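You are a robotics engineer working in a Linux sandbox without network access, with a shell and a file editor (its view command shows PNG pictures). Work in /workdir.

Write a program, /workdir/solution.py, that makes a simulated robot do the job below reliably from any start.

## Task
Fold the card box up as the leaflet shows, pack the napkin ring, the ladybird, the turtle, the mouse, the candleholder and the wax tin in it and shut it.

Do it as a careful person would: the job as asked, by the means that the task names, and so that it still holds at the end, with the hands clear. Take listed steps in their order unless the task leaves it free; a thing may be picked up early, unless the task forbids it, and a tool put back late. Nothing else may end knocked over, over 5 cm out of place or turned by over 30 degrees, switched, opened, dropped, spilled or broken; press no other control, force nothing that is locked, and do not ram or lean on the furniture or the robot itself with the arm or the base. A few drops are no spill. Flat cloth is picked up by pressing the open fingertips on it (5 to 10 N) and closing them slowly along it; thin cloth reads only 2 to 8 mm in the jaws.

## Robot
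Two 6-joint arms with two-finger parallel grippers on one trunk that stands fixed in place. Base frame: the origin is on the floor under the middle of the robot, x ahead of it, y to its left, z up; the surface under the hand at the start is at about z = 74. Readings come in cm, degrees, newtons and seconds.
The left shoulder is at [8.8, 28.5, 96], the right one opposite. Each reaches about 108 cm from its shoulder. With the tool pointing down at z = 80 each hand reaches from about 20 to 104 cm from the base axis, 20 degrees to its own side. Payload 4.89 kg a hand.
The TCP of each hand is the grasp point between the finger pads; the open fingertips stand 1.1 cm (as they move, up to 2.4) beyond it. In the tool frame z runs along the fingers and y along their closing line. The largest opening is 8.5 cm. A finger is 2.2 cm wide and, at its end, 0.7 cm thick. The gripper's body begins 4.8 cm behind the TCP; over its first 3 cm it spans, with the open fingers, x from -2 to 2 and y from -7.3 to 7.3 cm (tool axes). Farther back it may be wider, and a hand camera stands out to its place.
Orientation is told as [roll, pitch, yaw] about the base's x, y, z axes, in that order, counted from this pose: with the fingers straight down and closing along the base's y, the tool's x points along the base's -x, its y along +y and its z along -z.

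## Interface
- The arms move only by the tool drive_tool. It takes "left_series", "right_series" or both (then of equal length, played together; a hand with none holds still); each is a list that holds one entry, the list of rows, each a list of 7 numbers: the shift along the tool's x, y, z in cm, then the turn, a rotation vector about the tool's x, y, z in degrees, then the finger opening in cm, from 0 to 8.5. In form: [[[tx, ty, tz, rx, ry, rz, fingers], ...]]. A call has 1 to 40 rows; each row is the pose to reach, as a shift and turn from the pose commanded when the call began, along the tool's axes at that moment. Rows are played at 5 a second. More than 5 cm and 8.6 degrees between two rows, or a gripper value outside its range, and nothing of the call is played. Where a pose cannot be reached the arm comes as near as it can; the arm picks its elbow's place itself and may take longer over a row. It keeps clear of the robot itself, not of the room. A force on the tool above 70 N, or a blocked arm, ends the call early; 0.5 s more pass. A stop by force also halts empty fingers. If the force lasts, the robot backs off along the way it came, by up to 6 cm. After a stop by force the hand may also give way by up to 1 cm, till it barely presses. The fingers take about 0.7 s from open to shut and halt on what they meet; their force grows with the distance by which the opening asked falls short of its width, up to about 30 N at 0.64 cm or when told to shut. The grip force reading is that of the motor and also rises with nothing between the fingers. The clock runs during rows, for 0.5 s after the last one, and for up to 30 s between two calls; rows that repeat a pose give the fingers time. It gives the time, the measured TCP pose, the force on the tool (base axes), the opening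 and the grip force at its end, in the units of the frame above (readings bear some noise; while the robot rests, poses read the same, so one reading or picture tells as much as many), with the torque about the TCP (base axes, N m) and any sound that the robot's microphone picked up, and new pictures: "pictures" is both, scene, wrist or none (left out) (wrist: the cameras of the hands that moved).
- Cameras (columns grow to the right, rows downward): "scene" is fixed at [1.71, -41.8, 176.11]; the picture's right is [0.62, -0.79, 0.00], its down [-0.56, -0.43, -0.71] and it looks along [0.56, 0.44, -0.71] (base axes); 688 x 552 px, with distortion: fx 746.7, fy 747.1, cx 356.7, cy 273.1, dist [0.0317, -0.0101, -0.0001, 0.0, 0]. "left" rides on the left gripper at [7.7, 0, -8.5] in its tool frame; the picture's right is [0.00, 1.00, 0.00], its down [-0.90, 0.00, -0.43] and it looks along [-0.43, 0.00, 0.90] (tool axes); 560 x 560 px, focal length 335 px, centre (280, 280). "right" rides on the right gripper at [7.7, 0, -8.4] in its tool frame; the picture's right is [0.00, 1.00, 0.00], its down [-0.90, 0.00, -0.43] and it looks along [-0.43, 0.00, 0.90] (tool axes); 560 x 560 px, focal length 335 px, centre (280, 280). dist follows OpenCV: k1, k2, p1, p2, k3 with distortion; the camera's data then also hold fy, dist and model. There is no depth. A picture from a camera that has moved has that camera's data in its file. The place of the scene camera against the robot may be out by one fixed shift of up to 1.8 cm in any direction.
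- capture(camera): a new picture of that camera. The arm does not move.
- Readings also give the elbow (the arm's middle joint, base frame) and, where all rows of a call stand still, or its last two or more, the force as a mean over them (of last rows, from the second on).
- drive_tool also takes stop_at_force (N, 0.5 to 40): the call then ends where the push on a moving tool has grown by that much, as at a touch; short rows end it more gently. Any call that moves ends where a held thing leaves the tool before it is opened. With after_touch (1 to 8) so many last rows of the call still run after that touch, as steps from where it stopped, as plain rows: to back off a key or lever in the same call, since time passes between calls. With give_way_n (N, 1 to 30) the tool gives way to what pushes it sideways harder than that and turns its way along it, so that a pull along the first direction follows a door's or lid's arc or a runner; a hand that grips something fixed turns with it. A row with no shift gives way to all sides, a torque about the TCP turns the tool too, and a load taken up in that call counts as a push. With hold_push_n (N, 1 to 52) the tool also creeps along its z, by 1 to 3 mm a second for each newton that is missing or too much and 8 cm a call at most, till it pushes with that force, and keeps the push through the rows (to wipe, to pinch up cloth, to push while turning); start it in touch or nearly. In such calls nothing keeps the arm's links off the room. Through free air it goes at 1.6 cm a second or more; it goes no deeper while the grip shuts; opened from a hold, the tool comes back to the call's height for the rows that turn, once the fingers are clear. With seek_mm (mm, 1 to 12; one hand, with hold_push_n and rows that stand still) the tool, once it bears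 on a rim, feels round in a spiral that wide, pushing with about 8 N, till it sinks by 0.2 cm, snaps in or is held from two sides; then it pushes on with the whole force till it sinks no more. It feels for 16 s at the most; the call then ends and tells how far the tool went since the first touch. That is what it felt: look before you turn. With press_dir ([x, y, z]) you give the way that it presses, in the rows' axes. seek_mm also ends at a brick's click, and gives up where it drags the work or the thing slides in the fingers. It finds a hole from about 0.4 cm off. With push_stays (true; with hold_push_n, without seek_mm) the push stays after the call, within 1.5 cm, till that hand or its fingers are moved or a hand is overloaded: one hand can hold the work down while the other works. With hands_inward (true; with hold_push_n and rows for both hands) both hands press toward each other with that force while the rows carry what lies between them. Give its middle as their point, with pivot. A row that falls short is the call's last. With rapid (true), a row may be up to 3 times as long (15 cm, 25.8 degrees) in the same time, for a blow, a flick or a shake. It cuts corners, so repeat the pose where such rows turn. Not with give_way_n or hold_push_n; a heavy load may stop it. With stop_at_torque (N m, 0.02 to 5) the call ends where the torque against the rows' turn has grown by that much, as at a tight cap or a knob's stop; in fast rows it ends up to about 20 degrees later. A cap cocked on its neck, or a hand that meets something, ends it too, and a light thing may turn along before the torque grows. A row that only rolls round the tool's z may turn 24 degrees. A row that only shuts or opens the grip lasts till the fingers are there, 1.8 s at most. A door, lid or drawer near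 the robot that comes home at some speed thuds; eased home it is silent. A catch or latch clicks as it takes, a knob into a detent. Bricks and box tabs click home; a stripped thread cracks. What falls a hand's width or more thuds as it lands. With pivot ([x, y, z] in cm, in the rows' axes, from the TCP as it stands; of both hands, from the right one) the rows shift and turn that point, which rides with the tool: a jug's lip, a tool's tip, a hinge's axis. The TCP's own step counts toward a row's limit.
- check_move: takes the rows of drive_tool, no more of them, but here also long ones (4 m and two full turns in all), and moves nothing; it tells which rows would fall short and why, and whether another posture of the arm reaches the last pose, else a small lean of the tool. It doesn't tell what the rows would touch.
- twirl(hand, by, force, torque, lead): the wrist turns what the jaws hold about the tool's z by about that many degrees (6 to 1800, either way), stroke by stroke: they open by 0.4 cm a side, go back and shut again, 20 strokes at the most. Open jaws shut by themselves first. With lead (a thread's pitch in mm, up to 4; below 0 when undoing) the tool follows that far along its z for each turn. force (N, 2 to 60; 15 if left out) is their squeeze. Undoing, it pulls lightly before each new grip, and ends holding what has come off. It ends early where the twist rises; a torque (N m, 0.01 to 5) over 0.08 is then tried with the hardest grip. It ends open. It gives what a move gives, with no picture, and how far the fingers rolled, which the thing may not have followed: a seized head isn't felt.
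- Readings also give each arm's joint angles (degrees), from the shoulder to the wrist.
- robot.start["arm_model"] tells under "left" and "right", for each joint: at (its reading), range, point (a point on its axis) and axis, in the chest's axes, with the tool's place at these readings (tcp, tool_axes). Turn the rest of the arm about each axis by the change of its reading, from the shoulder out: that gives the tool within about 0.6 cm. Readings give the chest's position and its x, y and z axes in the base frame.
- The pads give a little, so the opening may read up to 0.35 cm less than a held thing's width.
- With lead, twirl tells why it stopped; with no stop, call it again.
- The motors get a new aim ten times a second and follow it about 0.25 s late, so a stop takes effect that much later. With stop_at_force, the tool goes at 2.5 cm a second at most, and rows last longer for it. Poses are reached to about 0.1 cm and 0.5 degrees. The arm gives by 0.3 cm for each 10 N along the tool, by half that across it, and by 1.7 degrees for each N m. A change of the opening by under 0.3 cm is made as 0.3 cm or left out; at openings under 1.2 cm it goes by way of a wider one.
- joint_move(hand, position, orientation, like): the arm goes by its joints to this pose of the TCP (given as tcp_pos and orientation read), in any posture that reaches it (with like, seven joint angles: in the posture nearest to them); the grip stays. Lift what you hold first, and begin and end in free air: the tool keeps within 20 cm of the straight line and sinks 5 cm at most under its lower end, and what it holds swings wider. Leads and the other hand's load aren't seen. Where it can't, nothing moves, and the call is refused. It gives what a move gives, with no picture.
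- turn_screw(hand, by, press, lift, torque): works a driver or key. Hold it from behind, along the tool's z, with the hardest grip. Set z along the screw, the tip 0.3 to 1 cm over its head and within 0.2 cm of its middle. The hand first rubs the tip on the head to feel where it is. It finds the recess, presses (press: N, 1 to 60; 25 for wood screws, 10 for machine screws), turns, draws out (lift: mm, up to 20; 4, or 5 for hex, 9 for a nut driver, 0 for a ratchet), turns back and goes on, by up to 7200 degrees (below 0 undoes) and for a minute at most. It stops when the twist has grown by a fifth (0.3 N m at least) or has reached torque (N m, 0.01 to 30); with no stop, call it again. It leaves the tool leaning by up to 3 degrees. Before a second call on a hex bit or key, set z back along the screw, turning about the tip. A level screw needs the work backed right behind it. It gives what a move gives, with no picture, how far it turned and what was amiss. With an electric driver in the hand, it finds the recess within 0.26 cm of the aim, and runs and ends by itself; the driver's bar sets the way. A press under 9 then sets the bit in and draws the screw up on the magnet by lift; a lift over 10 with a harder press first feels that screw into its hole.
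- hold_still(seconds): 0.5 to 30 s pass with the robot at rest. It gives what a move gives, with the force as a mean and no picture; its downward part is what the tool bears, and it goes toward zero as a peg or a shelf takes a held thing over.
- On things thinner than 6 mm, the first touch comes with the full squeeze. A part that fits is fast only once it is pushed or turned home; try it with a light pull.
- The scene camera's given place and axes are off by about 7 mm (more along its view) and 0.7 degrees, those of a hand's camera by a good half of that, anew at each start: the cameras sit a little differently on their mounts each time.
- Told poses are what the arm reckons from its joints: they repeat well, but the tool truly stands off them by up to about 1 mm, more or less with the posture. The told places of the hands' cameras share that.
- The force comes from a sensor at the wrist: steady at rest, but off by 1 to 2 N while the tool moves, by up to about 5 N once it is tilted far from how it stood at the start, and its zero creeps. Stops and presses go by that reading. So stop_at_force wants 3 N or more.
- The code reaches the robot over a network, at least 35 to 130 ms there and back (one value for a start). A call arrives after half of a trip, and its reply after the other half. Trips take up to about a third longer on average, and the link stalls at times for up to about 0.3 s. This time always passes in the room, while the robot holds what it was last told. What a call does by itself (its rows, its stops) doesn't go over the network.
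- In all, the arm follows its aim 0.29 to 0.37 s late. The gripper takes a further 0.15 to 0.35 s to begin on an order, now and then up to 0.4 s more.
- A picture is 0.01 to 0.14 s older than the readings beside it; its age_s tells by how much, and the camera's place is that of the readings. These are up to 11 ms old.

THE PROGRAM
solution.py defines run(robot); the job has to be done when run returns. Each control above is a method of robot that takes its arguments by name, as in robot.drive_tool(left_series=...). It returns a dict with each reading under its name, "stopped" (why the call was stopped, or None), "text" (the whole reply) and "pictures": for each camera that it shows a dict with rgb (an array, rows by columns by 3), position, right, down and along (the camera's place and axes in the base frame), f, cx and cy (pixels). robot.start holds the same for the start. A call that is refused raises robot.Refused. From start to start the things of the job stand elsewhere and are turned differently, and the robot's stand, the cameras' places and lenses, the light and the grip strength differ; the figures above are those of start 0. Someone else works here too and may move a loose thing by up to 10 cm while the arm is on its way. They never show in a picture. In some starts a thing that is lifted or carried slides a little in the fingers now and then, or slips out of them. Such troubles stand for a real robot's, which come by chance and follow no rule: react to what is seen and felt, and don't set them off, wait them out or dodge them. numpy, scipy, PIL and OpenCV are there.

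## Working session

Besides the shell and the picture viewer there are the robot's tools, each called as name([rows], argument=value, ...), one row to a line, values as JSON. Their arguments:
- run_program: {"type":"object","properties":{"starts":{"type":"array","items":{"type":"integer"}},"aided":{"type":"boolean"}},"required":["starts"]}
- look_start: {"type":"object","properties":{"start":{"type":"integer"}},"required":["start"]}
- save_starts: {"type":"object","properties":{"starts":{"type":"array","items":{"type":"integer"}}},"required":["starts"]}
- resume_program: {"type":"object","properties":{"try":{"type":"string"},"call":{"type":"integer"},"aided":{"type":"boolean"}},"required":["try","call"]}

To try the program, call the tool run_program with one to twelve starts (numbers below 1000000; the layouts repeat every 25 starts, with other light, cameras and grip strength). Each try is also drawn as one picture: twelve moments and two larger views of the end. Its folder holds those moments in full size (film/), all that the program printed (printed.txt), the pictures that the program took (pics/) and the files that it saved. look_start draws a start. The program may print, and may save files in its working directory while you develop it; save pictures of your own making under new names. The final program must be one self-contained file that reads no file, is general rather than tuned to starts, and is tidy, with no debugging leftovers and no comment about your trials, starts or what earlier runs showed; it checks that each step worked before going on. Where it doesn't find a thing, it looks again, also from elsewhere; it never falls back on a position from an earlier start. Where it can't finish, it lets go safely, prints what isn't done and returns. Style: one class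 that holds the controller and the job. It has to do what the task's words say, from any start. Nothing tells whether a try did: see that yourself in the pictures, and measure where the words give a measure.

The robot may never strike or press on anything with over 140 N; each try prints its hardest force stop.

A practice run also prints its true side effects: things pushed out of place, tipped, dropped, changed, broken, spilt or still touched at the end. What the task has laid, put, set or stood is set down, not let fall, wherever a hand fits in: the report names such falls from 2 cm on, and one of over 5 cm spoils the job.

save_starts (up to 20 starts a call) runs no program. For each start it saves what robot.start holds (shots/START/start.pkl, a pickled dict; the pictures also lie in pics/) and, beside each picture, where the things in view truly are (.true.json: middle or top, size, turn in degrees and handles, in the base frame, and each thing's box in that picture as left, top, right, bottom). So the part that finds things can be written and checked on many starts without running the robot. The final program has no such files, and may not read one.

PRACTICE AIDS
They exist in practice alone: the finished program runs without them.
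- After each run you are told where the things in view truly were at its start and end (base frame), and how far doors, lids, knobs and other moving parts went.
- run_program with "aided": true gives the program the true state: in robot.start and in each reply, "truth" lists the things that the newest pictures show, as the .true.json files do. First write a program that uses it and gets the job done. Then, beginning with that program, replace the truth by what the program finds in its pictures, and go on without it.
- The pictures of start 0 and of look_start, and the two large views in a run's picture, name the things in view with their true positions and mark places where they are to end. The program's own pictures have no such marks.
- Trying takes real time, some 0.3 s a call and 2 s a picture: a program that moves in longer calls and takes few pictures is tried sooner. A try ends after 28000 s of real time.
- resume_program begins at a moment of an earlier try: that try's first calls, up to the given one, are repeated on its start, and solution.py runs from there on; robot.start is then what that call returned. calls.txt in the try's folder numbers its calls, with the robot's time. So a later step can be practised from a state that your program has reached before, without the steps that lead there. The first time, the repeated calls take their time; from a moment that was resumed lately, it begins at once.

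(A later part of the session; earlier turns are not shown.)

run_program(starts=[20010,31012,42013,53014,64015,75016,86017,97018,108019,219020,330021,441022], aided=false)

```text
start 20010: the program ran to its end; ended at 1001 s after 458 calls; force stops 0; side effects: none; picture: runs/069_start20010/film.png
truly, at the start (base frame, cm): card box middle [81.3, 6.1, 74.1], turned 14.0 degrees; napkin ring middle [64.3, -28.9, 75.0], turned 46.0 degrees; card box inside top [81.3, 6.3, 74.3], turned 14.0 degrees; ladybird middle [84.4, -34.8, 74.9], turned 175.0 degrees; turtle middle [94.4, -24.5, 74.9], turned 103.0 degrees; mouse middle [79.6, -22.3, 75.0], turned 117.0 degrees; candleholder middle [67.6, -19.7, 75.0], turned -63.0 degrees; wax tin middle [76.3, -33.6, 74.9], turned 38.0 degrees; card box left back ear middle [67.4, 14.0, 74.1], turned to 0.0 degrees (shut 90.0, open 0.0); card box left side middle [70.1, 3.3, 74.1], turned to 0.0 degrees (shut 90.0, open 0.0); card box left lid wing middle [65.8, 24.9, 74.1], turned to 0.0 degrees (shut 90.0, open 0.0); card box left front ear middle [72.8, -7.6, 74.1], turned to -0.0 degrees (shut 90.0, open 0.0); card box back wall middle [78.6, 16.8, 74.1], turned to -0.0 degrees (shut 90.0, open 0.0); card box lid middle [76.1, 27.1, 74.1], turned to 0.0 degrees (shut 90.0, open 0.0); card box front wall middle [83.9, -4.7, 74.1], turned to -0.0 degrees (shut 90.0, open 0.0); card box wall top middle [84.6, -7.3, 74.1], turned to -0.0 degrees (shut 90.0, open 0.0)
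truly, at the end (base frame, cm): tray middle [74.0, -44.5, 75.2], turned -90.0 degrees; card box wall top middle [69.2, 1.3, 79.0], turned to 85.3 degrees (shut 90.0, open 0.0); card box front wall middle [69.2, 1.0, 76.6], turned to 89.4 degrees (shut 90.0, open 0.0); card box back wall middle [69.2, 18.4, 76.6], turned to 87.3 degrees (shut 90.0, open 0.0); card box inner wall middle [69.2, 1.7, 76.6], turned to 93.8 degrees (shut 90.0, open 0.0)
truly, parts that move: card box left back ear turns from 90 (shut) to 0 (open) degrees: 0 at the start, -70 to 159.5 on the way, 89.4 at the end; card box left side turns from 90 (shut) to 0 (open) degrees: 0 at the start, 0 to 158.2 on the way, 90 at the end; card box left lid wing turns from 90 (shut) to 0 (open) degrees: 0 at the start, 0 to 158.4 on the way, 91.3 at the end; card box left front ear turns from 90 (shut) to 0 (open) degrees: -0 at the start, -70.1 to 156.6 on the way, 89.6 at the end; card box back wall turns from 90 (shut) to 0 (open) degrees: -0 at the start, -0.2 to 90.5 on the way, 87.3 at the end; card box lid turns from 90 (shut) to 0 (open) degrees: 0 at the start, -0.4 to 92.7 on the way, 92.7 at the end; card box front wall turns from 90 (shut) to 0 (open) degrees: -0 at the start, -0.1 to 90.6 on the way, 89.4 at the end; card box wall top turns from 90 (shut) to 0 (open) degrees: -0 at the start, -0.3 to 98.5 on the way, 85.3 at the end
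Trying to pack the mouse: the mouse is not properly in the fingers.
The box is packed and shut.

start 31012: the program ran to its end; ended at 925 s after 467 calls; force stops 0; side effects: none; picture: runs/069_start31012/film.png
truly, at the start (base frame, cm): card box middle [80.4, 9.1, 74.1], turned -1.0 degrees; napkin ring middle [84.5, -16.5, 75.0], turned 4.0 degrees; card box inside top [80.4, 9.2, 74.3], turned -1.0 degrees; ladybird middle [82.9, -24.9, 74.9], turned -73.0 degrees; turtle middle [103.0, -0.8, 74.9], turned -39.0 degrees; mouse middle [92.3, -23.2, 75.0], turned 148.0 degrees; candleholder middle [74.4, -24.2, 75.0], turned 23.0 degrees; wax tin middle [110.3, -23.8, 74.9], turned -23.0 degrees; card box left back ear middle [69.0, 20.2, 74.1], turned to 0.0 degrees (shut 90.0, open 0.0); card box left side middle [68.8, 9.2, 74.1], turned to -0.0 degrees (shut 90.0, open 0.0); card box back wall middle [80.5, 20.1, 74.1], turned to -0.0 degrees (shut 90.0, open 0.0); card box left lid wing middle [70.1, 31.2, 74.1], turned to 0.0 degrees (shut 90.0, open 0.0); card box lid middle [80.7, 30.7, 74.1], turned to 0.0 degrees (shut 90.0, open 0.0); card box left front ear middle [68.7, -2.0, 74.1], turned to -0.0 degrees (shut 90.0, open 0.0); card box front wall middle [80.2, -2.0, 74.1], turned to -0.0 degrees (shut 90.0, open 0.0); card box right back ear middle [92.1, 19.9, 74.1], turned to 0.0 degrees (shut 90.0, open 0.0)
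truly, at the end (base frame, cm): card box middle [78.3, 4.8, 74.1], turned 0.0 degrees; napkin ring middle [84.0, 2.0, 75.3], turned 4.0 degrees; card box inside top [78.3, 5.0, 74.3], turned 0.0 degrees; ladybird middle [74.0, 9.0, 75.2], turned -90.0 degrees; turtle middle [106.7, 0.9, 74.9], turned 14.0 degrees; mouse middle [92.3, -23.2, 75.0], turned 148.0 degrees; candleholder middle [74.4, -24.2, 75.0], turned 23.0 degrees; wax tin middle [110.3, -23.8, 74.9], turned -23.0 degrees; card box lid flap middle [78.5, 33.0, 84.8], turned to 57.9 degrees (shut 90.0, open 0.0); tray middle [84.0, -39.5, 75.2], turned -90.0 degrees; card box left lid wing middle [69.8, 24.9, 81.2], turned to 93.3 degrees (shut 90.0, open 0.0); card box lid middle [78.4, 25.3, 79.4], turned to 2.3 degrees (shut 90.0, open 0.0); card box wall top middle [78.3, -3.5, 79.0], turned to 82.3 degrees (shut 90.0, open 0.0); card box front wall middle [78.3, -3.8, 76.6], turned to 89.5 degrees (shut 90.0, open 0.0); card box inner wall middle [78.3, -3.1, 76.7], turned to 96.7 degrees (shut 90.0, open 0.0); card box right lid wing middle [87.1, 24.8, 81.3], turned to 91.3 degrees (shut 90.0, open 0.0)
truly, parts that move: card box left back ear turns from 90 (shut) to 0 (open) degrees: 0 at the start, -73.4 to 157.5 on the way, 89.5 at the end; card box left side turns from 90 (shut) to 0 (open) degrees: -0 at the start, -1.2 to 159.3 on the way, 89.9 at the end; card box back wall turns from 90 (shut) to 0 (open) degrees: -0 at the start, -0.2 to 22.6 on the way, 22.6 at the end; card box left lid wing turns from 90 (shut) to 0 (open) degrees: 0 at the start, -0.6 to 160.6 on the way, 93.3 at the end; card box lid turns from 90 (shut) to 0 (open) degrees: 0 at the start, -0.3 to 15.3 on the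 way, 2.3 at the end; card box left front ear turns from 90 (shut) to 0 (open) degrees: -0 at the start, -73.4 to 155.3 on the way, 89.6 at the end; card box front wall turns from 90 (shut) to 0 (open) degrees: -0 at the start, -0.1 to 90.5 on the way, 89.5 at the end; card box right back ear turns from 90 (shut) to 0 (open) degrees: 0 at the start, -59.2 to 156.4 on the way, 88.7 at the end
Trying to pack the turtle: the turtle is not properly in the fingers.
Trying to pack the turtle: the turtle can't be taken.
Trying to pack the turtle: the turtle can't be taken.
Trying to pack the turtle: the turtle can't be taken.
Trying to pack the turtle: the turtle can't be taken.
Trying to pack the turtle: the turtle can't be taken.
Trying to pack the turtle: the turtle can't be taken.
Trying to pack the turtle: the turtle can't be taken.
Trying to pack the turtle: the turtle can't be taken.
Not done: pack the turtle; pack the mouse; pack the candleholder; pack the wax tin; check the contents; shut the lid.

start 42013: the program ran to its end; ended at 949 s after 442 calls; force stops 0; side effects: none; picture: runs/069_start42013/film.png
truly, at the start (base frame, cm): card box middle [79.5, 12.1, 74.1], turned 6.0 degrees; napkin ring middle [82.4, -25.4, 75.0], turned 179.0 degrees; card box inside top [79.5, 12.3, 74.3], turned 6.0 degrees; ladybird middle [70.7, -15.5, 74.9], turned 25.0 degrees; turtle middle [86.5, -18.6, 74.9], turned 11.0 degrees; mouse middle [100.5, -25.3, 75.0], turned -162.0 degrees; candleholder middle [87.4, -12.7, 75.0], turned -96.0 degrees; wax tin middle [94.9, -16.5, 74.9], turned -22.0 degrees; card box left back ear middle [66.8, 21.8, 74.1], turned to 0.0 degrees (shut 90.0, open 0.0); card box left lid wing middle [66.6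, 32.7, 74.1], turned to 0.0 degrees (shut 90.0, open 0.0); card box left side middle [68.0, 10.8, 74.1], turned to 0.0 degrees (shut 90.0, open 0.0); card box back wall middle [78.3, 23.1, 74.1], turned to -0.0 degrees (shut 90.0, open 0.0); card box lid middle [77.1, 33.6, 74.1], turned to 0.0 degrees (shut 90.0, open 0.0); card box lid flap middle [76.0, 43.6, 74.1], turned to 0.0 degrees (shut 90.0, open 0.0); card box left front ear middle [69.3, -0.4, 74.1], turned to -0.0 degrees (shut 90.0, open 0.0); card box right back ear middle [89.8, 24.4, 74.1], turned to 0.0 degrees (shut 90.0, open 0.0)
truly, at the end (base frame, cm): tray middle [74.0, -39.5, 75.2], turned -90.0 degrees; card box back wall middle [70.6, 19.8, 76.6], turned to 87.3 degrees (shut 90.0, open 0.0); card box wall top middle [71.0, 2.6, 79.0], turned to 82.3 degrees (shut 90.0, open 0.0)
truly, parts that move: card box left back ear turns from 90 (shut) to 0 (open) degrees: 0 at the start, -71.3 to 160.6 on the way, 89.4 at the end; card box left lid wing turns from 90 (shut) to 0 (open) degrees: 0 at the start, 0 to 157.9 on the way, 91 at the end; card box left side turns from 90 (shut) to 0 (open) degrees: 0 at the start, 0 to 158.6 on the way, 89.9 at the end; card box back wall turns from 90 (shut) to 0 (open) degrees: -0 at the start, -0.2 to 90.6 on the way, 87.3 at the end; card box lid turns from 90 (shut) to 0 (open) degrees: 0 at the start, -0.3 to 92.6 on the way, 92.6 at the end; card box lid flap turns from 90 (shut) to 0 (open) degrees: 0 at the start, 0 to 102.2 on the way, 87 at the end; card box left front ear turns from 90 (shut) to 0 (open) degrees: -0 at the start, -71.3 to 155.4 on the way, 89.6 at the end; card box right back ear turns from 90 (shut) to 0 (open) degrees: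 0 at the start, -65.3 to 152.1 on the way, 89.4 at the end
Trying to pack the mouse: the mouse is not properly in the fingers.
The box is packed and shut.

start 53014: the program ran to its end; ended at 1017 s after 459 calls; force stops 0; side effects: none; picture: runs/069_start53014/film.png
truly, at the start (base frame, cm): card box middle [79.3, 12.4, 74.1], turned -6.0 degrees; napkin ring middle [81.1, -16.4, 75.0], turned 125.0 degrees; card box inside top [79.3, 12.6, 74.3], turned -6.0 degrees; ladybird middle [78.0, -25.3, 74.9], turned -106.0 degrees; turtle middle [87.9, -33.6, 74.9], turned 176.0 degrees; mouse middle [99.0, -27.4, 75.0], turned -169.0 degrees; candleholder middle [66.6, -9.9, 75.0], turned 33.0 degrees; wax tin middle [88.4, -13.3, 74.9], turned 110.0 degrees; card box left side middle [67.8, 13.7, 74.1], turned to 0.0 degrees (shut 90.0, open 0.0); card box left back ear middle [69.0, 24.6, 74.1], turned to 0.0 degrees (shut 90.0, open 0.0); card box left front ear middle [66.6, 2.5, 74.1], turned to -0.0 degrees (shut 90.0, open 0.0); card box left lid wing middle [71.1, 35.4, 74.1], turned to 0.0 degrees (shut 90.0, open 0.0); card box back wall middle [80.5, 23.4, 74.1], turned to -0.0 degrees (shut 90.0, open 0.0); tray middle [74.0, -39.5, 75.2], turned -90.0 degrees; card box front wall middle [78.1, 1.4, 74.1], turned to -0.0 degrees (shut 90.0, open 0.0); card box lid middle [81.6, 33.9, 74.1], turned to 0.0 degrees (shut 90.0, open 0.0)
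truly, at the end (base frame, cm): tray middle [74.0, -39.5, 75.2], turned -90.0 degrees; card box wall top middle [69.1, 1.5, 79.0], turned to 82.3 degrees (shut 90.0, open 0.0); card box front wall middle [69.1, 1.1, 76.6], turned to 89.4 degrees (shut 90.0, open 0.0); card box back wall middle [69.2, 18.6, 76.6], turned to 87.3 degrees (shut 90.0, open 0.0); card box inner wall middle [69.1, 1.8, 76.7], turned to 96.8 degrees (shut 90.0, open 0.0)
truly, parts that move: card box left side turns from 90 (shut) to 0 (open) degrees: 0 at the start, 0 to 158.9 on the way, 90.2 at the end; card box left back ear turns from 90 (shut) to 0 (open) degrees: 0 at the start, -72.3 to 163.4 on the way, 89.4 at the end; card box left front ear turns from 90 (shut) to 0 (open) degrees: -0 at the start, -72.3 to 155.5 on the way, 89.6 at the end; card box left lid wing turns from 90 (shut) to 0 (open) degrees: 0 at the start, 0 to 158.1 on the way, 91.7 at the end; card box back wall turns from 90 (shut) to 0 (open) degrees: -0 at the start, -0.2 to 90.6 on the way, 87.3 at the end; card box front wall turns from 90 (shut) to 0 (open) degrees: -0 at the start, -0.1 to 90.5 on the way, 89.4 at the end; card box lid turns from 90 (shut) to 0 (open) degrees: 0 at the start, -0.2 to 92.6 on the way, 92.6 at the end; card box right back ear turns from 90 (shut) to 0 (open) degrees: 0 at the start, -68.1 to 150.3 on the way, 89.4 at the end
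Trying to stand the far side up: the flap slipped off the fingers.
The box is packed and shut.

start 64015: the program ran to its end; ended at 1054 s after 496 calls; force stops 0; side effects: none; picture: runs/069_start64015/film.png
truly, at the start (base frame, cm): card box middle [79.8, 25.3, 74.1], turned 13.0 degrees; napkin ring middle [66.6, -11.0, 75.0], turned 62.0 degrees; card box inside top [79.7, 25.5, 74.3], turned 13.0 degrees; ladybird middle [90.8, -7.4, 74.9], turned -25.0 degrees; turtle middle [95.8, 4.9, 74.9], turned -114.0 degrees; mouse middle [81.8, -3.4, 75.0], turned -53.0 degrees; candleholder middle [85.4, -18.9, 75.0], turned -145.0 degrees; wax tin middle [70.5, -1.3, 74.9], turned -67.0 degrees; tray middle [74.0, -24.5, 75.2], turned -90.0 degrees; card box left back ear middle [66.1, 33.5, 74.1], turned to 0.0 degrees (shut 90.0, open 0.0); card box left side middle [68.5, 22.8, 74.1], turned to 0.0 degrees (shut 90.0, open 0.0); card box left lid wing middle [64.6, 44.4, 74.1], turned to 0.0 degrees (shut 90.0, open 0.0); card box left front ear middle [71.0, 11.8, 74.1], turned to -0.0 degrees (shut 90.0, open 0.0); card box back wall middle [77.3, 36.1, 74.1], turned to -0.0 degrees (shut 90.0, open 0.0); card box lid middle [75.0, 46.4, 74.1], turned to 0.0 degrees (shut 90.0, open 0.0); card box front wall middle [82.2, 14.5, 74.1], turned to -0.0 degrees (shut 90.0, open 0.0)
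truly, at the end (base frame, cm): tray middle [74.0, -24.5, 75.2], turned -90.0 degrees; card box back wall middle [68.9, 22.7, 76.6], turned to 87.4 degrees (shut 90.0, open 0.0)
truly, parts that move: card box left back ear turns from 90 (shut) to 0 (open) degrees: 0 at the start, -72.3 to 157.7 on the way, 89.4 at the end; card box left side turns from 90 (shut) to 0 (open) degrees: 0 at the start, 0 to 158.9 on the way, 89.8 at the end; card box left lid wing turns from 90 (shut) to 0 (open) degrees: 0 at the start, -0.1 to 158.9 on the way, 91.7 at the end; card box left front ear turns from 90 (shut) to 0 (open) degrees: -0 at the start, -72.3 to 157.1 on the way, 89.6 at the end; card box back wall turns from 90 (shut) to 0 (open) degrees: -0 at the start, -0.2 to 90.5 on the way, 87.4 at the end; card box lid turns from 90 (shut) to 0 (open) degrees: 0 at the start, -0.5 to 92.8 on the way, 92.8 at the end; card box front wall turns from 90 (shut) to 0 (open) degrees: -0 at the start, -0.1 to 90.5 on the way, 89.4 at the end; card box right side turns from 90 (shut) to 0 (open) degrees: 0 at the start, 0 to 157.7 on the way, 90 at the end
Trying to pack the mouse: stopped in row 9 (right hand): the held thing left the tool; the commanded pose is now the measured one.
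The box is packed and shut.

start 75016: the program ran to its end; ended at 1093 s after 513 calls; force stops 0; side effects: none; picture: runs/069_start75016/film.png
truly, at the start (base frame, cm): card box middle [84.4, 24.1, 74.1], turned 34.0 degrees; napkin ring middle [96.8, -8.6, 75.0], turned -41.0 degrees; card box inside top [84.3, 24.2, 74.3], turned 34.0 degrees; ladybird middle [74.3, -11.5, 74.9], turned -47.0 degrees; turtle middle [67.4, 9.4, 74.9], turned -96.0 degrees; mouse middle [85.4, -8.7, 75.0], turned 37.0 degrees; candleholder middle [75.2, 6.0, 75.0], turned 134.0 degrees; wax tin middle [74.5, -4.0, 74.9], turned 163.0 degrees; card box back wall middle [78.2, 33.3, 74.1], turned to -0.0 degrees (shut 90.0, open 0.0); card box left back ear middle [68.6, 26.9, 74.1], turned to 0.0 degrees (shut 90.0, open 0.0); card box lid middle [72.4, 42.1, 74.1], turned to 0.0 degrees (shut 90.0, open 0.0); card box left lid wing middle [63.4, 36.5, 74.1], turned to 0.0 degrees (shut 90.0, open 0.0); card box left side middle [74.7, 17.7, 74.1], turned to 0.0 degrees (shut 90.0, open 0.0); card box right back ear middle [87.9, 39.7, 74.1], turned to 0.0 degrees (shut 90.0, open 0.0); card box right lid wing middle [81.0, 48.2, 74.1], turned to 0.0 degrees (shut 90.0, open 0.0); card box lid flap middle [66.8, 50.5, 74.1], turned to 0.0 degrees (shut 90.0, open 0.0)
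truly, at the end (base frame, cm): card box middle [68.8, 11.7, 74.1], turned 0.0 degrees; tray middle [74.0, -24.5, 75.2], turned -90.0 degrees; card box back wall middle [68.8, 20.5, 76.6], turned to 87.3 degrees (shut 90.0, open 0.0)
truly, parts that move: card box back wall turns from 90 (shut) to 0 (open) degrees: -0 at the start, -0.2 to 90.5 on the way, 87.3 at the end; card box left back ear turns from 90 (shut) to 0 (open) degrees: 0 at the start, -73.5 to 159.2 on the way, 89.4 at the end; card box lid turns from 90 (shut) to 0 (open) degrees: 0 at the start, -0.6 to 92.6 on the way, 92.6 at the end; card box left lid wing turns from 90 (shut) to 0 (open) degrees: 0 at the start, -0.1 to 159.8 on the way, 92.7 at the end; card box left side turns from 90 (shut) to 0 (open) degrees: 0 at the start, 0 to 159.3 on the way, 89.8 at the end; card box right back ear turns from 90 (shut) to 0 (open) degrees: 0 at the start, -64 to 154 on the way, 89.4 at the end; card box right lid wing turns from 90 (shut) to 0 (open) degrees: 0 at the start, 0 to 155.5 on the way, 90.1 at the end; card box lid flap turns from 90 (shut) to 0 (open) degrees: 0 at the start, 0 to 104.8 on the way, 87 at the end
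The box is packed and shut.

start 86017: the program ran to its end; ended at 1228 s after 633 calls; force stops 0; side effects: none; picture: runs/069_start86017/film.png
truly, at the start (base frame, cm): card box middle [78.7, 22.1, 74.1], turned 28.0 degrees; napkin ring middle [99.8, -23.6, 75.0], turned 30.0 degrees; card box inside top [78.7, 22.3, 74.3], turned 28.0 degrees; ladybird middle [82.9, -13.4, 74.9], turned 2.0 degrees; turtle middle [89.9, -1.2, 74.9], turned -100.0 degrees; mouse middle [70.2, -10.1, 75.0], turned 176.0 degrees; candleholder middle [96.9, -5.8, 75.0], turned 157.0 degrees; wax tin middle [81.0, -6.9, 74.9], turned -130.0 degrees; card box left lid wing middle [59.2, 36.7, 74.1], turned to 0.0 degrees (shut 90.0, open 0.0); card box left back ear middle [63.4, 26.6, 74.1], turned to 0.0 degrees (shut 90.0, open 0.0); card box lid middle [68.7, 41.3, 74.1], turned to -0.0 degrees (shut 90.0, open 0.0); card box back wall middle [73.6, 32.0, 74.1], turned to -0.0 degrees (shut 90.0, open 0.0); card box left side middle [68.5, 16.8, 74.1], turned to 0.0 degrees (shut 90.0, open 0.0); card box lid flap middle [64.1, 50.3, 74.1], turned to 0.0 degrees (shut 90.0, open 0.0); card box right lid wing middle [77.9, 46.5, 74.1], turned to 0.0 degrees (shut 90.0, open 0.0); card box right back ear middle [83.9, 37.3, 74.1], turned to 0.0 degrees (shut 90.0, open 0.0)
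truly, at the end (base frame, cm): card box middle [74.1, 7.3, 74.1], turned 0.0 degrees; napkin ring middle [79.9, 4.7, 75.3], turned 30.0 degrees; card box inside top [74.1, 7.5, 74.3], turned 0.0 degrees; ladybird middle [67.8, 8.7, 75.2], turned 157.0 degrees; turtle middle [75.0, 11.0, 75.2], turned -89.0 degrees; mouse middle [73.9, 4.1, 75.3], turned -92.0 degrees; candleholder middle [80.0, 8.8, 75.3], turned 139.0 degrees; wax tin middle [68.6, 4.8, 75.2], turned -146.0 degrees; tray middle [79.0, -29.5, 75.2], turned -90.0 degrees; card box left lid wing middle [65.4, 17.4, 85.0], turned to 92.7 degrees (shut 90.0, open 0.0); card box lid middle [74.1, 19.3, 84.8], turned to 63.2 degrees (shut 90.0, open 0.0); card box lid flap middle [74.1, 16.8, 93.7], turned to 62.9 degrees (shut 90.0, open 0.0); card box wall top middle [74.1, -1.1, 79.0], turned to 82.8 degrees (shut 90.0, open 0.0); card box front wall middle [74.1, -1.4, 76.6], turned to 89.4 degrees (shut 90.0, open 0.0); card box inner wall middle [74.1, -0.7, 76.7], turned to 96.2 degrees (shut 90.0, open 0.0)
truly, parts that move: card box left lid wing turns from 90 (shut) to 0 (open) degrees: 0 at the start, 0 to 159.8 on the way, 92.7 at the end; card box left back ear turns from 90 (shut) to 0 (open) degrees: 0 at the start, -74.3 to 164.6 on the way, 102.8 at the end; card box lid turns from 90 (shut) to 0 (open) degrees: -0 at the start, -0.2 to 110.2 on the way, 63.2 at the end; card box back wall turns from 90 (shut) to 0 (open) degrees: -0 at the start, -0.2 to 64.2 on the way, 31.8 at the end; card box left side turns from 90 (shut) to 0 (open) degrees: 0 at the start, -0.1 to 159.6 on the way, 89.9 at the end; card box lid flap turns from 90 (shut) to 0 (open) degrees: 0 at the start, 0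 to 110 on the way, 62.9 at the end; card box right lid wing turns from 90 (shut) to 0 (open) degrees: 0 at the start, 0 to 155.6 on the way, 90.2 at the end; card box right back ear turns from 90 (shut) to 0 (open) degrees: 0 at the start, -62 to 148.1 on the way, 102.5 at the end
Trying to fold the back ears in: a back ear still stands out.
Trying to shut the lid: the box does not look as expected.
Trying to shut the lid: the box does not look as expected.
Trying to shut the lid: the box does not look as expected.
Trying to shut the lid: the box does not look as expected.
Trying to shut the lid: the box does not look as expected.
Trying to shut the lid: the box does not look as expected.
Trying to shut the lid: the box does not look as expected.
Trying to shut the lid: the box does not look as expected.
Trying to shut the lid: the box does not look as expected.
Not done: shut the lid.

start 97018: the program ran to its end; ended at 1129 s after 538 calls; force stops 0; side effects: none; picture: runs/069_start97018/film.png
truly, at the start (base frame, cm): card box middle [78.0, 4.9, 74.1], turned -18.0 degrees; napkin ring middle [69.8, -18.2, 75.0], turned 31.0 degrees; card box inside top [78.0, 5.1, 74.3], turned -18.0 degrees; ladybird middle [71.9, -29.7, 74.9], turned 35.0 degrees; turtle middle [96.4, -3.9, 74.9], turned 64.0 degrees; mouse middle [94.5, -14.1, 75.0], turned -95.0 degrees; candleholder middle [79.4, -23.4, 75.0], turned 140.0 degrees; wax tin middle [87.4, -28.1, 74.9], turned 126.0 degrees; card box left side middle [67.0, 8.4, 74.1], turned to 0.0 degrees (shut 90.0, open 0.0); card box left back ear middle [70.3, 18.9, 74.1], turned to 0.0 degrees (shut 90.0, open 0.0); card box left front ear middle [63.6, -2.3, 74.1], turned to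 -0.0 degrees (shut 90.0, open 0.0); tray middle [79.0, -39.5, 75.2], turned -90.0 degrees; card box inner wall middle [73.0, -10.8, 74.1], turned to 0.0 degrees (shut 90.0, open 0.0); card box wall top middle [73.8, -8.2, 74.1], turned to -0.0 degrees (shut 90.0, open 0.0); card box front wall middle [74.6, -5.6, 74.1], turned to -0.0 degrees (shut 90.0, open 0.0); card box left lid wing middle [74.6, 29.0, 74.1], turned to 0.0 degrees (shut 90.0, open 0.0)
truly, at the end (base frame, cm): tray middle [79.0, -39.5, 75.2], turned -90.0 degrees; card box back wall middle [73.5, 20.7, 76.6], turned to 87.4 degrees (shut 90.0, open 0.0)
truly, parts that move: card box left side turns from 90 (shut) to 0 (open) degrees: 0 at the start, 0 to 158.7 on the way, 90.1 at the end; card box left back ear turns from 90 (shut) to 0 (open) degrees: 0 at the start, -71.6 to 156.9 on the way, 89.4 at the end; card box left front ear turns from 90 (shut) to 0 (open) degrees: -0 at the start, -71.6 to 156.4 on the way, 89.6 at the end; card box inner wall turns from 90 (shut) to 0 (open) degrees: 0 at the start, 0 to 108.5 on the way, 95.6 at the end; card box wall top turns from 90 (shut) to 0 (open) degrees: -0 at the start, -0.1 to 98.3 on the way, 83.5 at the end; card box front wall turns from 90 (shut) to 0 (open) degrees: -0 at the start, -0.1 to 90.6 on the way, 89.4 at the end; card box left lid wing turns from 90 (shut) to 0 (open) degrees: 0 at the start, 0 to 159.2 on the way, 92 at the end; card box lid turns from 90 (shut) to 0 (open) degrees: 0 at the start, -0.3 to 92.7 on the way, 92.7 at the end
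Trying to stand the near side up: the flap slipped off the fingers.
Trying to pack the napkin ring: stopped in row 25 (right hand): the held thing left the tool; the commanded pose is now the measured one.
Trying to pack the candleholder: the candleholder is not where it was.
The box is packed and shut.

start 108019: the program ran to its end; ended at 1065 s after 475 calls; force stops 0; side effects: none; picture: runs/069_start108019/film.png
truly, at the start (base frame, cm): card box middle [80.5, 17.2, 74.1], turned -4.0 degrees; napkin ring middle [68.4, -23.8, 75.0], turned -29.0 degrees; card box inside top [80.5, 17.3, 74.3], turned -4.0 degrees; ladybird middle [64.4, 2.4, 74.9], turned -171.0 degrees; turtle middle [81.3, -16.7, 74.9], turned 172.0 degrees; mouse middle [102.1, -18.1, 75.0], turned -5.0 degrees; candleholder middle [70.5, -13.5, 75.0], turned -162.0 degrees; wax tin middle [66.5, -5.3, 74.9], turned -99.0 degrees; card box left side middle [69.0, 18.0, 74.1], turned to 0.0 degrees (shut 90.0, open 0.0); card box left back ear middle [69.8, 29.0, 74.1], turned to 0.0 degrees (shut 90.0, open 0.0); tray middle [74.0, -34.5, 75.2], turned -90.0 degrees; card box left front ear middle [68.1, 6.8, 74.1], turned to -0.0 degrees (shut 90.0, open 0.0); card box left lid wing middle [71.6, 39.8, 74.1], turned to 0.0 degrees (shut 90.0, open 0.0); card box back wall middle [81.3, 28.2, 74.1], turned to -0.0 degrees (shut 90.0, open 0.0); card box front wall middle [79.7, 6.1, 74.1], turned to -0.0 degrees (shut 90.0, open 0.0); card box wall top middle [79.5, 3.4, 74.1], turned to -0.0 degrees (shut 90.0, open 0.0)
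truly, at the end (base frame, cm): card box middle [69.1, 9.8, 74.1], turned 0.0 degrees; tray middle [74.0, -34.5, 75.2], turned -90.0 degrees; card box wall top middle [69.1, 1.5, 79.0], turned to 85.9 degrees (shut 90.0, open 0.0); card box front wall middle [69.1, 1.2, 76.6], turned to 89.4 degrees (shut 90.0, open 0.0); card box back wall middle [69.1, 18.6, 76.6], turned to 87.3 degrees (shut 90.0, open 0.0); card box inner wall middle [69.1, 1.9, 76.6], turned to 93.2 degrees (shut 90.0, open 0.0)
truly, parts that move: card box left side turns from 90 (shut) to 0 (open) degrees: 0 at the start, -0.1 to 159.4 on the way, 89.8 at the end; card box left back ear turns from 90 (shut) to 0 (open) degrees: 0 at the start, -73.7 to 159.3 on the way, 89.4 at the end; card box left front ear turns from 90 (shut) to 0 (open) degrees: -0 at the start, -73.7 to 158.1 on the way, 89.6 at the end; card box left lid wing turns from 90 (shut) to 0 (open) degrees: 0 at the start, 0 to 159 on the way, 91.8 at the end; card box back wall turns from 90 (shut) to 0 (open) degrees: -0 at the start, -0.2 to 90.5 on the way, 87.3 at the end; card box front wall turns from 90 (shut) to 0 (open) degrees: -0 at the start, -0.1 to 90.5 on the way, 89.4 at the end; card box wall top turns from 90 (shut) to 0 (open) degrees: -0 at the start, -0.2 to 98.4 on the way, 85.9 at the end; card box right back ear turns from 90 (shut) to 0 (open) degrees: 0 at the start, -69.6 to 150.8 on the way, 89.4 at the end
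The box is packed and shut.

start 219020: the program ran to its end; ended at 1037 s after 480 calls; force stops 0; side effects: none; picture: runs/069_start219020/film.png
truly, at the start (base frame, cm): card box middle [74.0, 5.7, 74.1], turned 22.0 degrees; napkin ring middle [96.2, -22.6, 75.0], turned -117.0 degrees; card box inside top [73.9, 5.8, 74.3], turned 22.0 degrees; ladybird middle [79.4, -26.1, 74.9], turned -130.0 degrees; turtle middle [65.3, -41.7, 74.9], turned -108.0 degrees; mouse middle [83.2, -18.0, 75.0], turned -175.0 degrees; candleholder middle [100.0, -30.9, 75.0], turned -115.0 degrees; wax tin middle [68.0, -20.2, 74.9], turned -20.0 degrees; card box left back ear middle [59.1, 11.5, 74.1], turned to 0.0 degrees (shut 90.0, open 0.0); card box left lid wing middle [55.9, 22.0, 74.1], turned to 0.0 degrees (shut 90.0, open 0.0); tray middle [74.0, -44.5, 75.2], turned -90.0 degrees; card box back wall middle [69.8, 15.9, 74.1], turned to -0.0 degrees (shut 90.0, open 0.0); card box left side middle [63.3, 1.3, 74.1], turned to 0.0 degrees (shut 90.0, open 0.0); card box lid middle [65.8, 25.7, 74.1], turned to -0.0 degrees (shut 90.0, open 0.0); card box lid flap middle [62.0, 35.0, 74.1], turned to 0.0 degrees (shut 90.0, open 0.0); card box right lid wing middle [75.5, 30.0, 74.1], turned to 0.0 degrees (shut 90.0, open 0.0)
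truly, at the end (base frame, cm): tray middle [74.0, -44.5, 75.2], turned -90.0 degrees; card box wall top middle [68.9, 1.3, 79.0], turned to 87.0 degrees (shut 90.0, open 0.0); card box front wall middle [68.9, 1.0, 76.6], turned to 89.4 degrees (shut 90.0, open 0.0); card box back wall middle [68.6, 18.5, 76.6], turned to 87.3 degrees (shut 90.0, open 0.0); card box inner wall middle [68.9, 1.7, 76.6], turned to 92.1 degrees (shut 90.0, open 0.0)
truly, parts that move: card box left back ear turns from 90 (shut) to 0 (open) degrees: 0 at the start, -71.4 to 155.1 on the way, 89.4 at the end; card box left lid wing turns from 90 (shut) to 0 (open) degrees: 0 at the start, -0.1 to 158.9 on the way, 91.5 at the end; card box back wall turns from 90 (shut) to 0 (open) degrees: -0 at the start, -0.2 to 90.5 on the way, 87.3 at the end; card box left side turns from 90 (shut) to 0 (open) degrees: 0 at the start, -0.1 to 158.7 on the way, 89.8 at the end; card box lid turns from 90 (shut) to 0 (open) degrees: -0 at the start, -0.5 to 92.6 on the way, 92.6 at the end; card box lid flap turns from 90 (shut) to 0 (open) degrees: 0 at the start, 0 to 103.4 on the way, 87 at the end; card box right lid wing turns from 90 (shut) to 0 (open) degrees: 0 at the start, 0 to 157.9 on the way, 91 at the end; card box right back ear turns from 90 (shut) to 0 (open) degrees: 0 at the start, -67.8 to 155.5 on the way, 89.4 at the end
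Trying to pack the mouse: the mouse is not properly in the fingers.
The box is packed and shut.

start 330021: the program ran to its end; ended at 1023 s after 477 calls; force stops 0; side effects: none; picture: runs/069_start330021/film.png
truly, at the start (base frame, cm): card box middle [79.5, 23.3, 74.1], turned -7.0 degrees; napkin ring middle [85.6, -1.4, 75.0], turned -88.0 degrees; card box inside top [79.5, 23.4, 74.3], turned -7.0 degrees; ladybird middle [69.7, -1.5, 74.9], turned -30.0 degrees; turtle middle [60.5, -25.0, 74.9], turned 105.0 degrees; mouse middle [81.3, -11.9, 75.0], turned 111.0 degrees; candleholder middle [88.1, -24.8, 75.0], turned 57.0 degrees; wax tin middle [68.0, -10.5, 74.9], turned -123.0 degrees; tray middle [74.0, -34.5, 75.2], turned -90.0 degrees; card box left side middle [68.0, 24.7, 74.1], turned to 0.0 degrees (shut 90.0, open 0.0); card box left back ear middle [69.4, 35.6, 74.1], turned to 0.0 degrees (shut 90.0, open 0.0); card box left front ear middle [66.6, 13.5, 74.1], turned to -0.0 degrees (shut 90.0, open 0.0); card box back wall middle [80.8, 34.3, 74.1], turned to -0.0 degrees (shut 90.0, open 0.0); card box left lid wing middle [71.7, 46.3, 74.1], turned to 0.0 degrees (shut 90.0, open 0.0); card box front wall middle [78.1, 12.3, 74.1], turned to -0.0 degrees (shut 90.0, open 0.0); card box lid middle [82.2, 44.7, 74.1], turned to 0.0 degrees (shut 90.0, open 0.0)
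truly, at the end (base frame, cm): tray middle [74.0, -34.5, 75.2], turned -90.0 degrees; card box back wall middle [68.9, 25.5, 76.6], turned to 87.4 degrees (shut 90.0, open 0.0); card box lid middle [69.0, 17.4, 78.9], turned to 92.6 degrees (shut 90.0, open 0.0); card box left lid wing middle [60.4, 17.1, 77.1], turned to 92.7 degrees (shut 90.0, open 0.0)
truly, parts that move: card box left side turns from 90 (shut) to 0 (open) degrees: 0 at the start, 0 to 159.2 on the way, 89.8 at the end; card box left back ear turns from 90 (shut) to 0 (open) degrees: 0 at the start, -73.2 to 156.8 on the way, 89.4 at the end; card box left front ear turns from 90 (shut) to 0 (open) degrees: -0 at the start, -73.2 to 155 on the way, 89.6 at the end; card box back wall turns from 90 (shut) to 0 (open) degrees: -0 at the start, -0.2 to 90.5 on the way, 87.4 at the end; card box left lid wing turns from 90 (shut) to 0 (open) degrees: 0 at the start, -0.1 to 160.4 on the way, 92.7 at the end; card box front wall turns from 90 (shut) to 0 (open) degrees: -0 at the start, -0.1 to 90.5 on the way, 89.5 at the end; card box lid turns from 90 (shut) to 0 (open) degrees: 0 at the start, -0.6 to 92.6 on the way, 92.6 at the end; card box right side turns from 90 (shut) to 0 (open) degrees: 0 at the start, 0 to 157.7 on the way, 90 at the end
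Trying to pack the napkin ring: stopped in row 5 (right hand): the held thing left the tool; the commanded pose is now the measured one.
Trying to pack the mouse: stopped in row 14 (right hand): the held thing left the tool; the commanded pose is now the measured one.
The box is packed and shut.

start 441022: the program ran to its end; ended at 1043 s after 472 calls; force stops 0; side effects: none; picture: runs/069_start441022/film.png
truly, at the start (base frame, cm): card box middle [83.1, 11.3, 74.1], turned 4.0 degrees; napkin ring middle [64.6, -3.1, 75.0], turned -136.0 degrees; card box inside top [83.1, 11.4, 74.3], turned 4.0 degrees; ladybird middle [89.0, -23.9, 74.9], turned 144.0 degrees; turtle middle [68.5, -23.0, 74.9], turned 179.0 degrees; mouse middle [78.2, -19.6, 75.0], turned 147.0 degrees; candleholder middle [78.7, -11.9, 75.0], turned -4.0 degrees; wax tin middle [66.7, -17.0, 74.9], turned -97.0 degrees; card box left back ear middle [70.8, 21.4, 74.1], turned to 0.0 degrees (shut 90.0, open 0.0); card box left side middle [71.6, 10.4, 74.1], turned to 0.0 degrees (shut 90.0, open 0.0); card box left lid wing middle [71.0, 32.4, 74.1], turned to 0.0 degrees (shut 90.0, open 0.0); tray middle [74.0, -34.5, 75.2], turned -90.0 degrees; card box back wall middle [82.3, 22.3, 74.1], turned to -0.0 degrees (shut 90.0, open 0.0); card box lid middle [81.6, 32.8, 74.1], turned to 0.0 degrees (shut 90.0, open 0.0); card box left front ear middle [72.4, -0.8, 74.1], turned to -0.0 degrees (shut 90.0, open 0.0); card box front wall middle [83.9, 0.2, 74.1], turned to -0.0 degrees (shut 90.0, open 0.0)
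truly, at the end (base frame, cm): tray middle [74.0, -34.5, 75.2], turned -90.0 degrees; card box back wall middle [69.1, 20.5, 76.6], turned to 87.3 degrees (shut 90.0, open 0.0)
truly, parts that move: card box left back ear turns from 90 (shut) to 0 (open) degrees: 0 at the start, -71 to 157.2 on the way, 89.4 at the end; card box left side turns from 90 (shut) to 0 (open) degrees: 0 at the start, 0 to 158.5 on the way, 90.1 at the end; card box left lid wing turns from 90 (shut) to 0 (open) degrees: 0 at the start, 0 to 158.3 on the way, 91.2 at the end; card box back wall turns from 90 (shut) to 0 (open) degrees: -0 at the start, -0.2 to 90.5 on the way, 87.3 at the end; card box lid turns from 90 (shut) to 0 (open) degrees: 0 at the start, -0.5 to 92.6 on the way, 92.6 at the end; card box left front ear turns from 90 (shut) to 0 (open) degrees: -0 at the start, -71 to 155.4 on the way, 89.6 at the end; card box front wall turns from 90 (shut) to 0 (open) degrees: -0 at the start, -0.1 to 90.6 on the way, 89.4 at the end; card box inner wall turns from 90 (shut) to 0 (open) degrees: 0 at the start, 0 to 109.3 on the way, 96.6 at the end
Trying to pack the candleholder: the candleholder is not properly in the fingers.
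The box is packed and shut.
```

```bash
cd /workdir && ls runs | tail -30 && ls runs/069_start31012 runs/069_start86017 && cat runs/069_start31012/printed.txt | tail -30 && cat runs/069_start86017/printed.txt | tail -30 && wc -l src/*
```

```text
067_start118
067_start119
067_start120
067_start121
067_start122
067_start123
068_start1000
068_start10009
068_start2001
068_start3002
068_start4003
068_start5004
068_start5024
068_start6005
068_start7006
068_start7311
068_start8007
068_start9008
069_start108019
069_start20010
069_start219020
069_start31012
069_start330021
069_start42013
069_start441022
069_start53014
069_start64015
069_start75016
069_start86017
069_start97018
runs/069_start31012:
calls.txt
film
film.png
pics
printed.txt
solution.py

runs/069_start86017:
calls.txt
film
film.png
pics
printed.txt
solution.py
Trying to pack the turtle: the turtle is not properly in the fingers.
Trying to pack the turtle: the turtle can't be taken.
Trying to pack the turtle: the turtle can't be taken.
Trying to pack the turtle: the turtle can't be taken.
Trying to pack the turtle: the turtle can't be taken.
Trying to pack the turtle: the turtle can't be taken.
Trying to pack the turtle: the turtle can't be taken.
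Trying to pack the turtle: the turtle can't be taken.
Trying to pack the turtle: the turtle can't be taken.
Not done: pack the turtle; pack the mouse; pack the candleholder; pack the wax tin; check the contents; shut the lid.
Trying to fold the back ears in: a back ear still stands out.
Trying to shut the lid: the box does not look as expected.
Trying to shut the lid: the box does not look as expected.
Trying to shut the lid: the box does not look as expected.
Trying to shut the lid: the box does not look as expected.
Trying to shut the lid: the box does not look as expected.
Trying to shut the lid: the box does not look as expected.
Trying to shut the lid: the box does not look as expected.
Trying to shut the lid: the box does not look as expected.
Trying to shut the lid: the box does not look as expected.
Not done: shut the lid.
  165 src/a_head.py
  199 src/b_motion.py
  330 src/c_vision.py
  137 src/d_plan.py
   86 src/dev.py
  291 src/e_fold.py
  209 src/f_pack.py
   69 src/g_job.py
 1486 total
```

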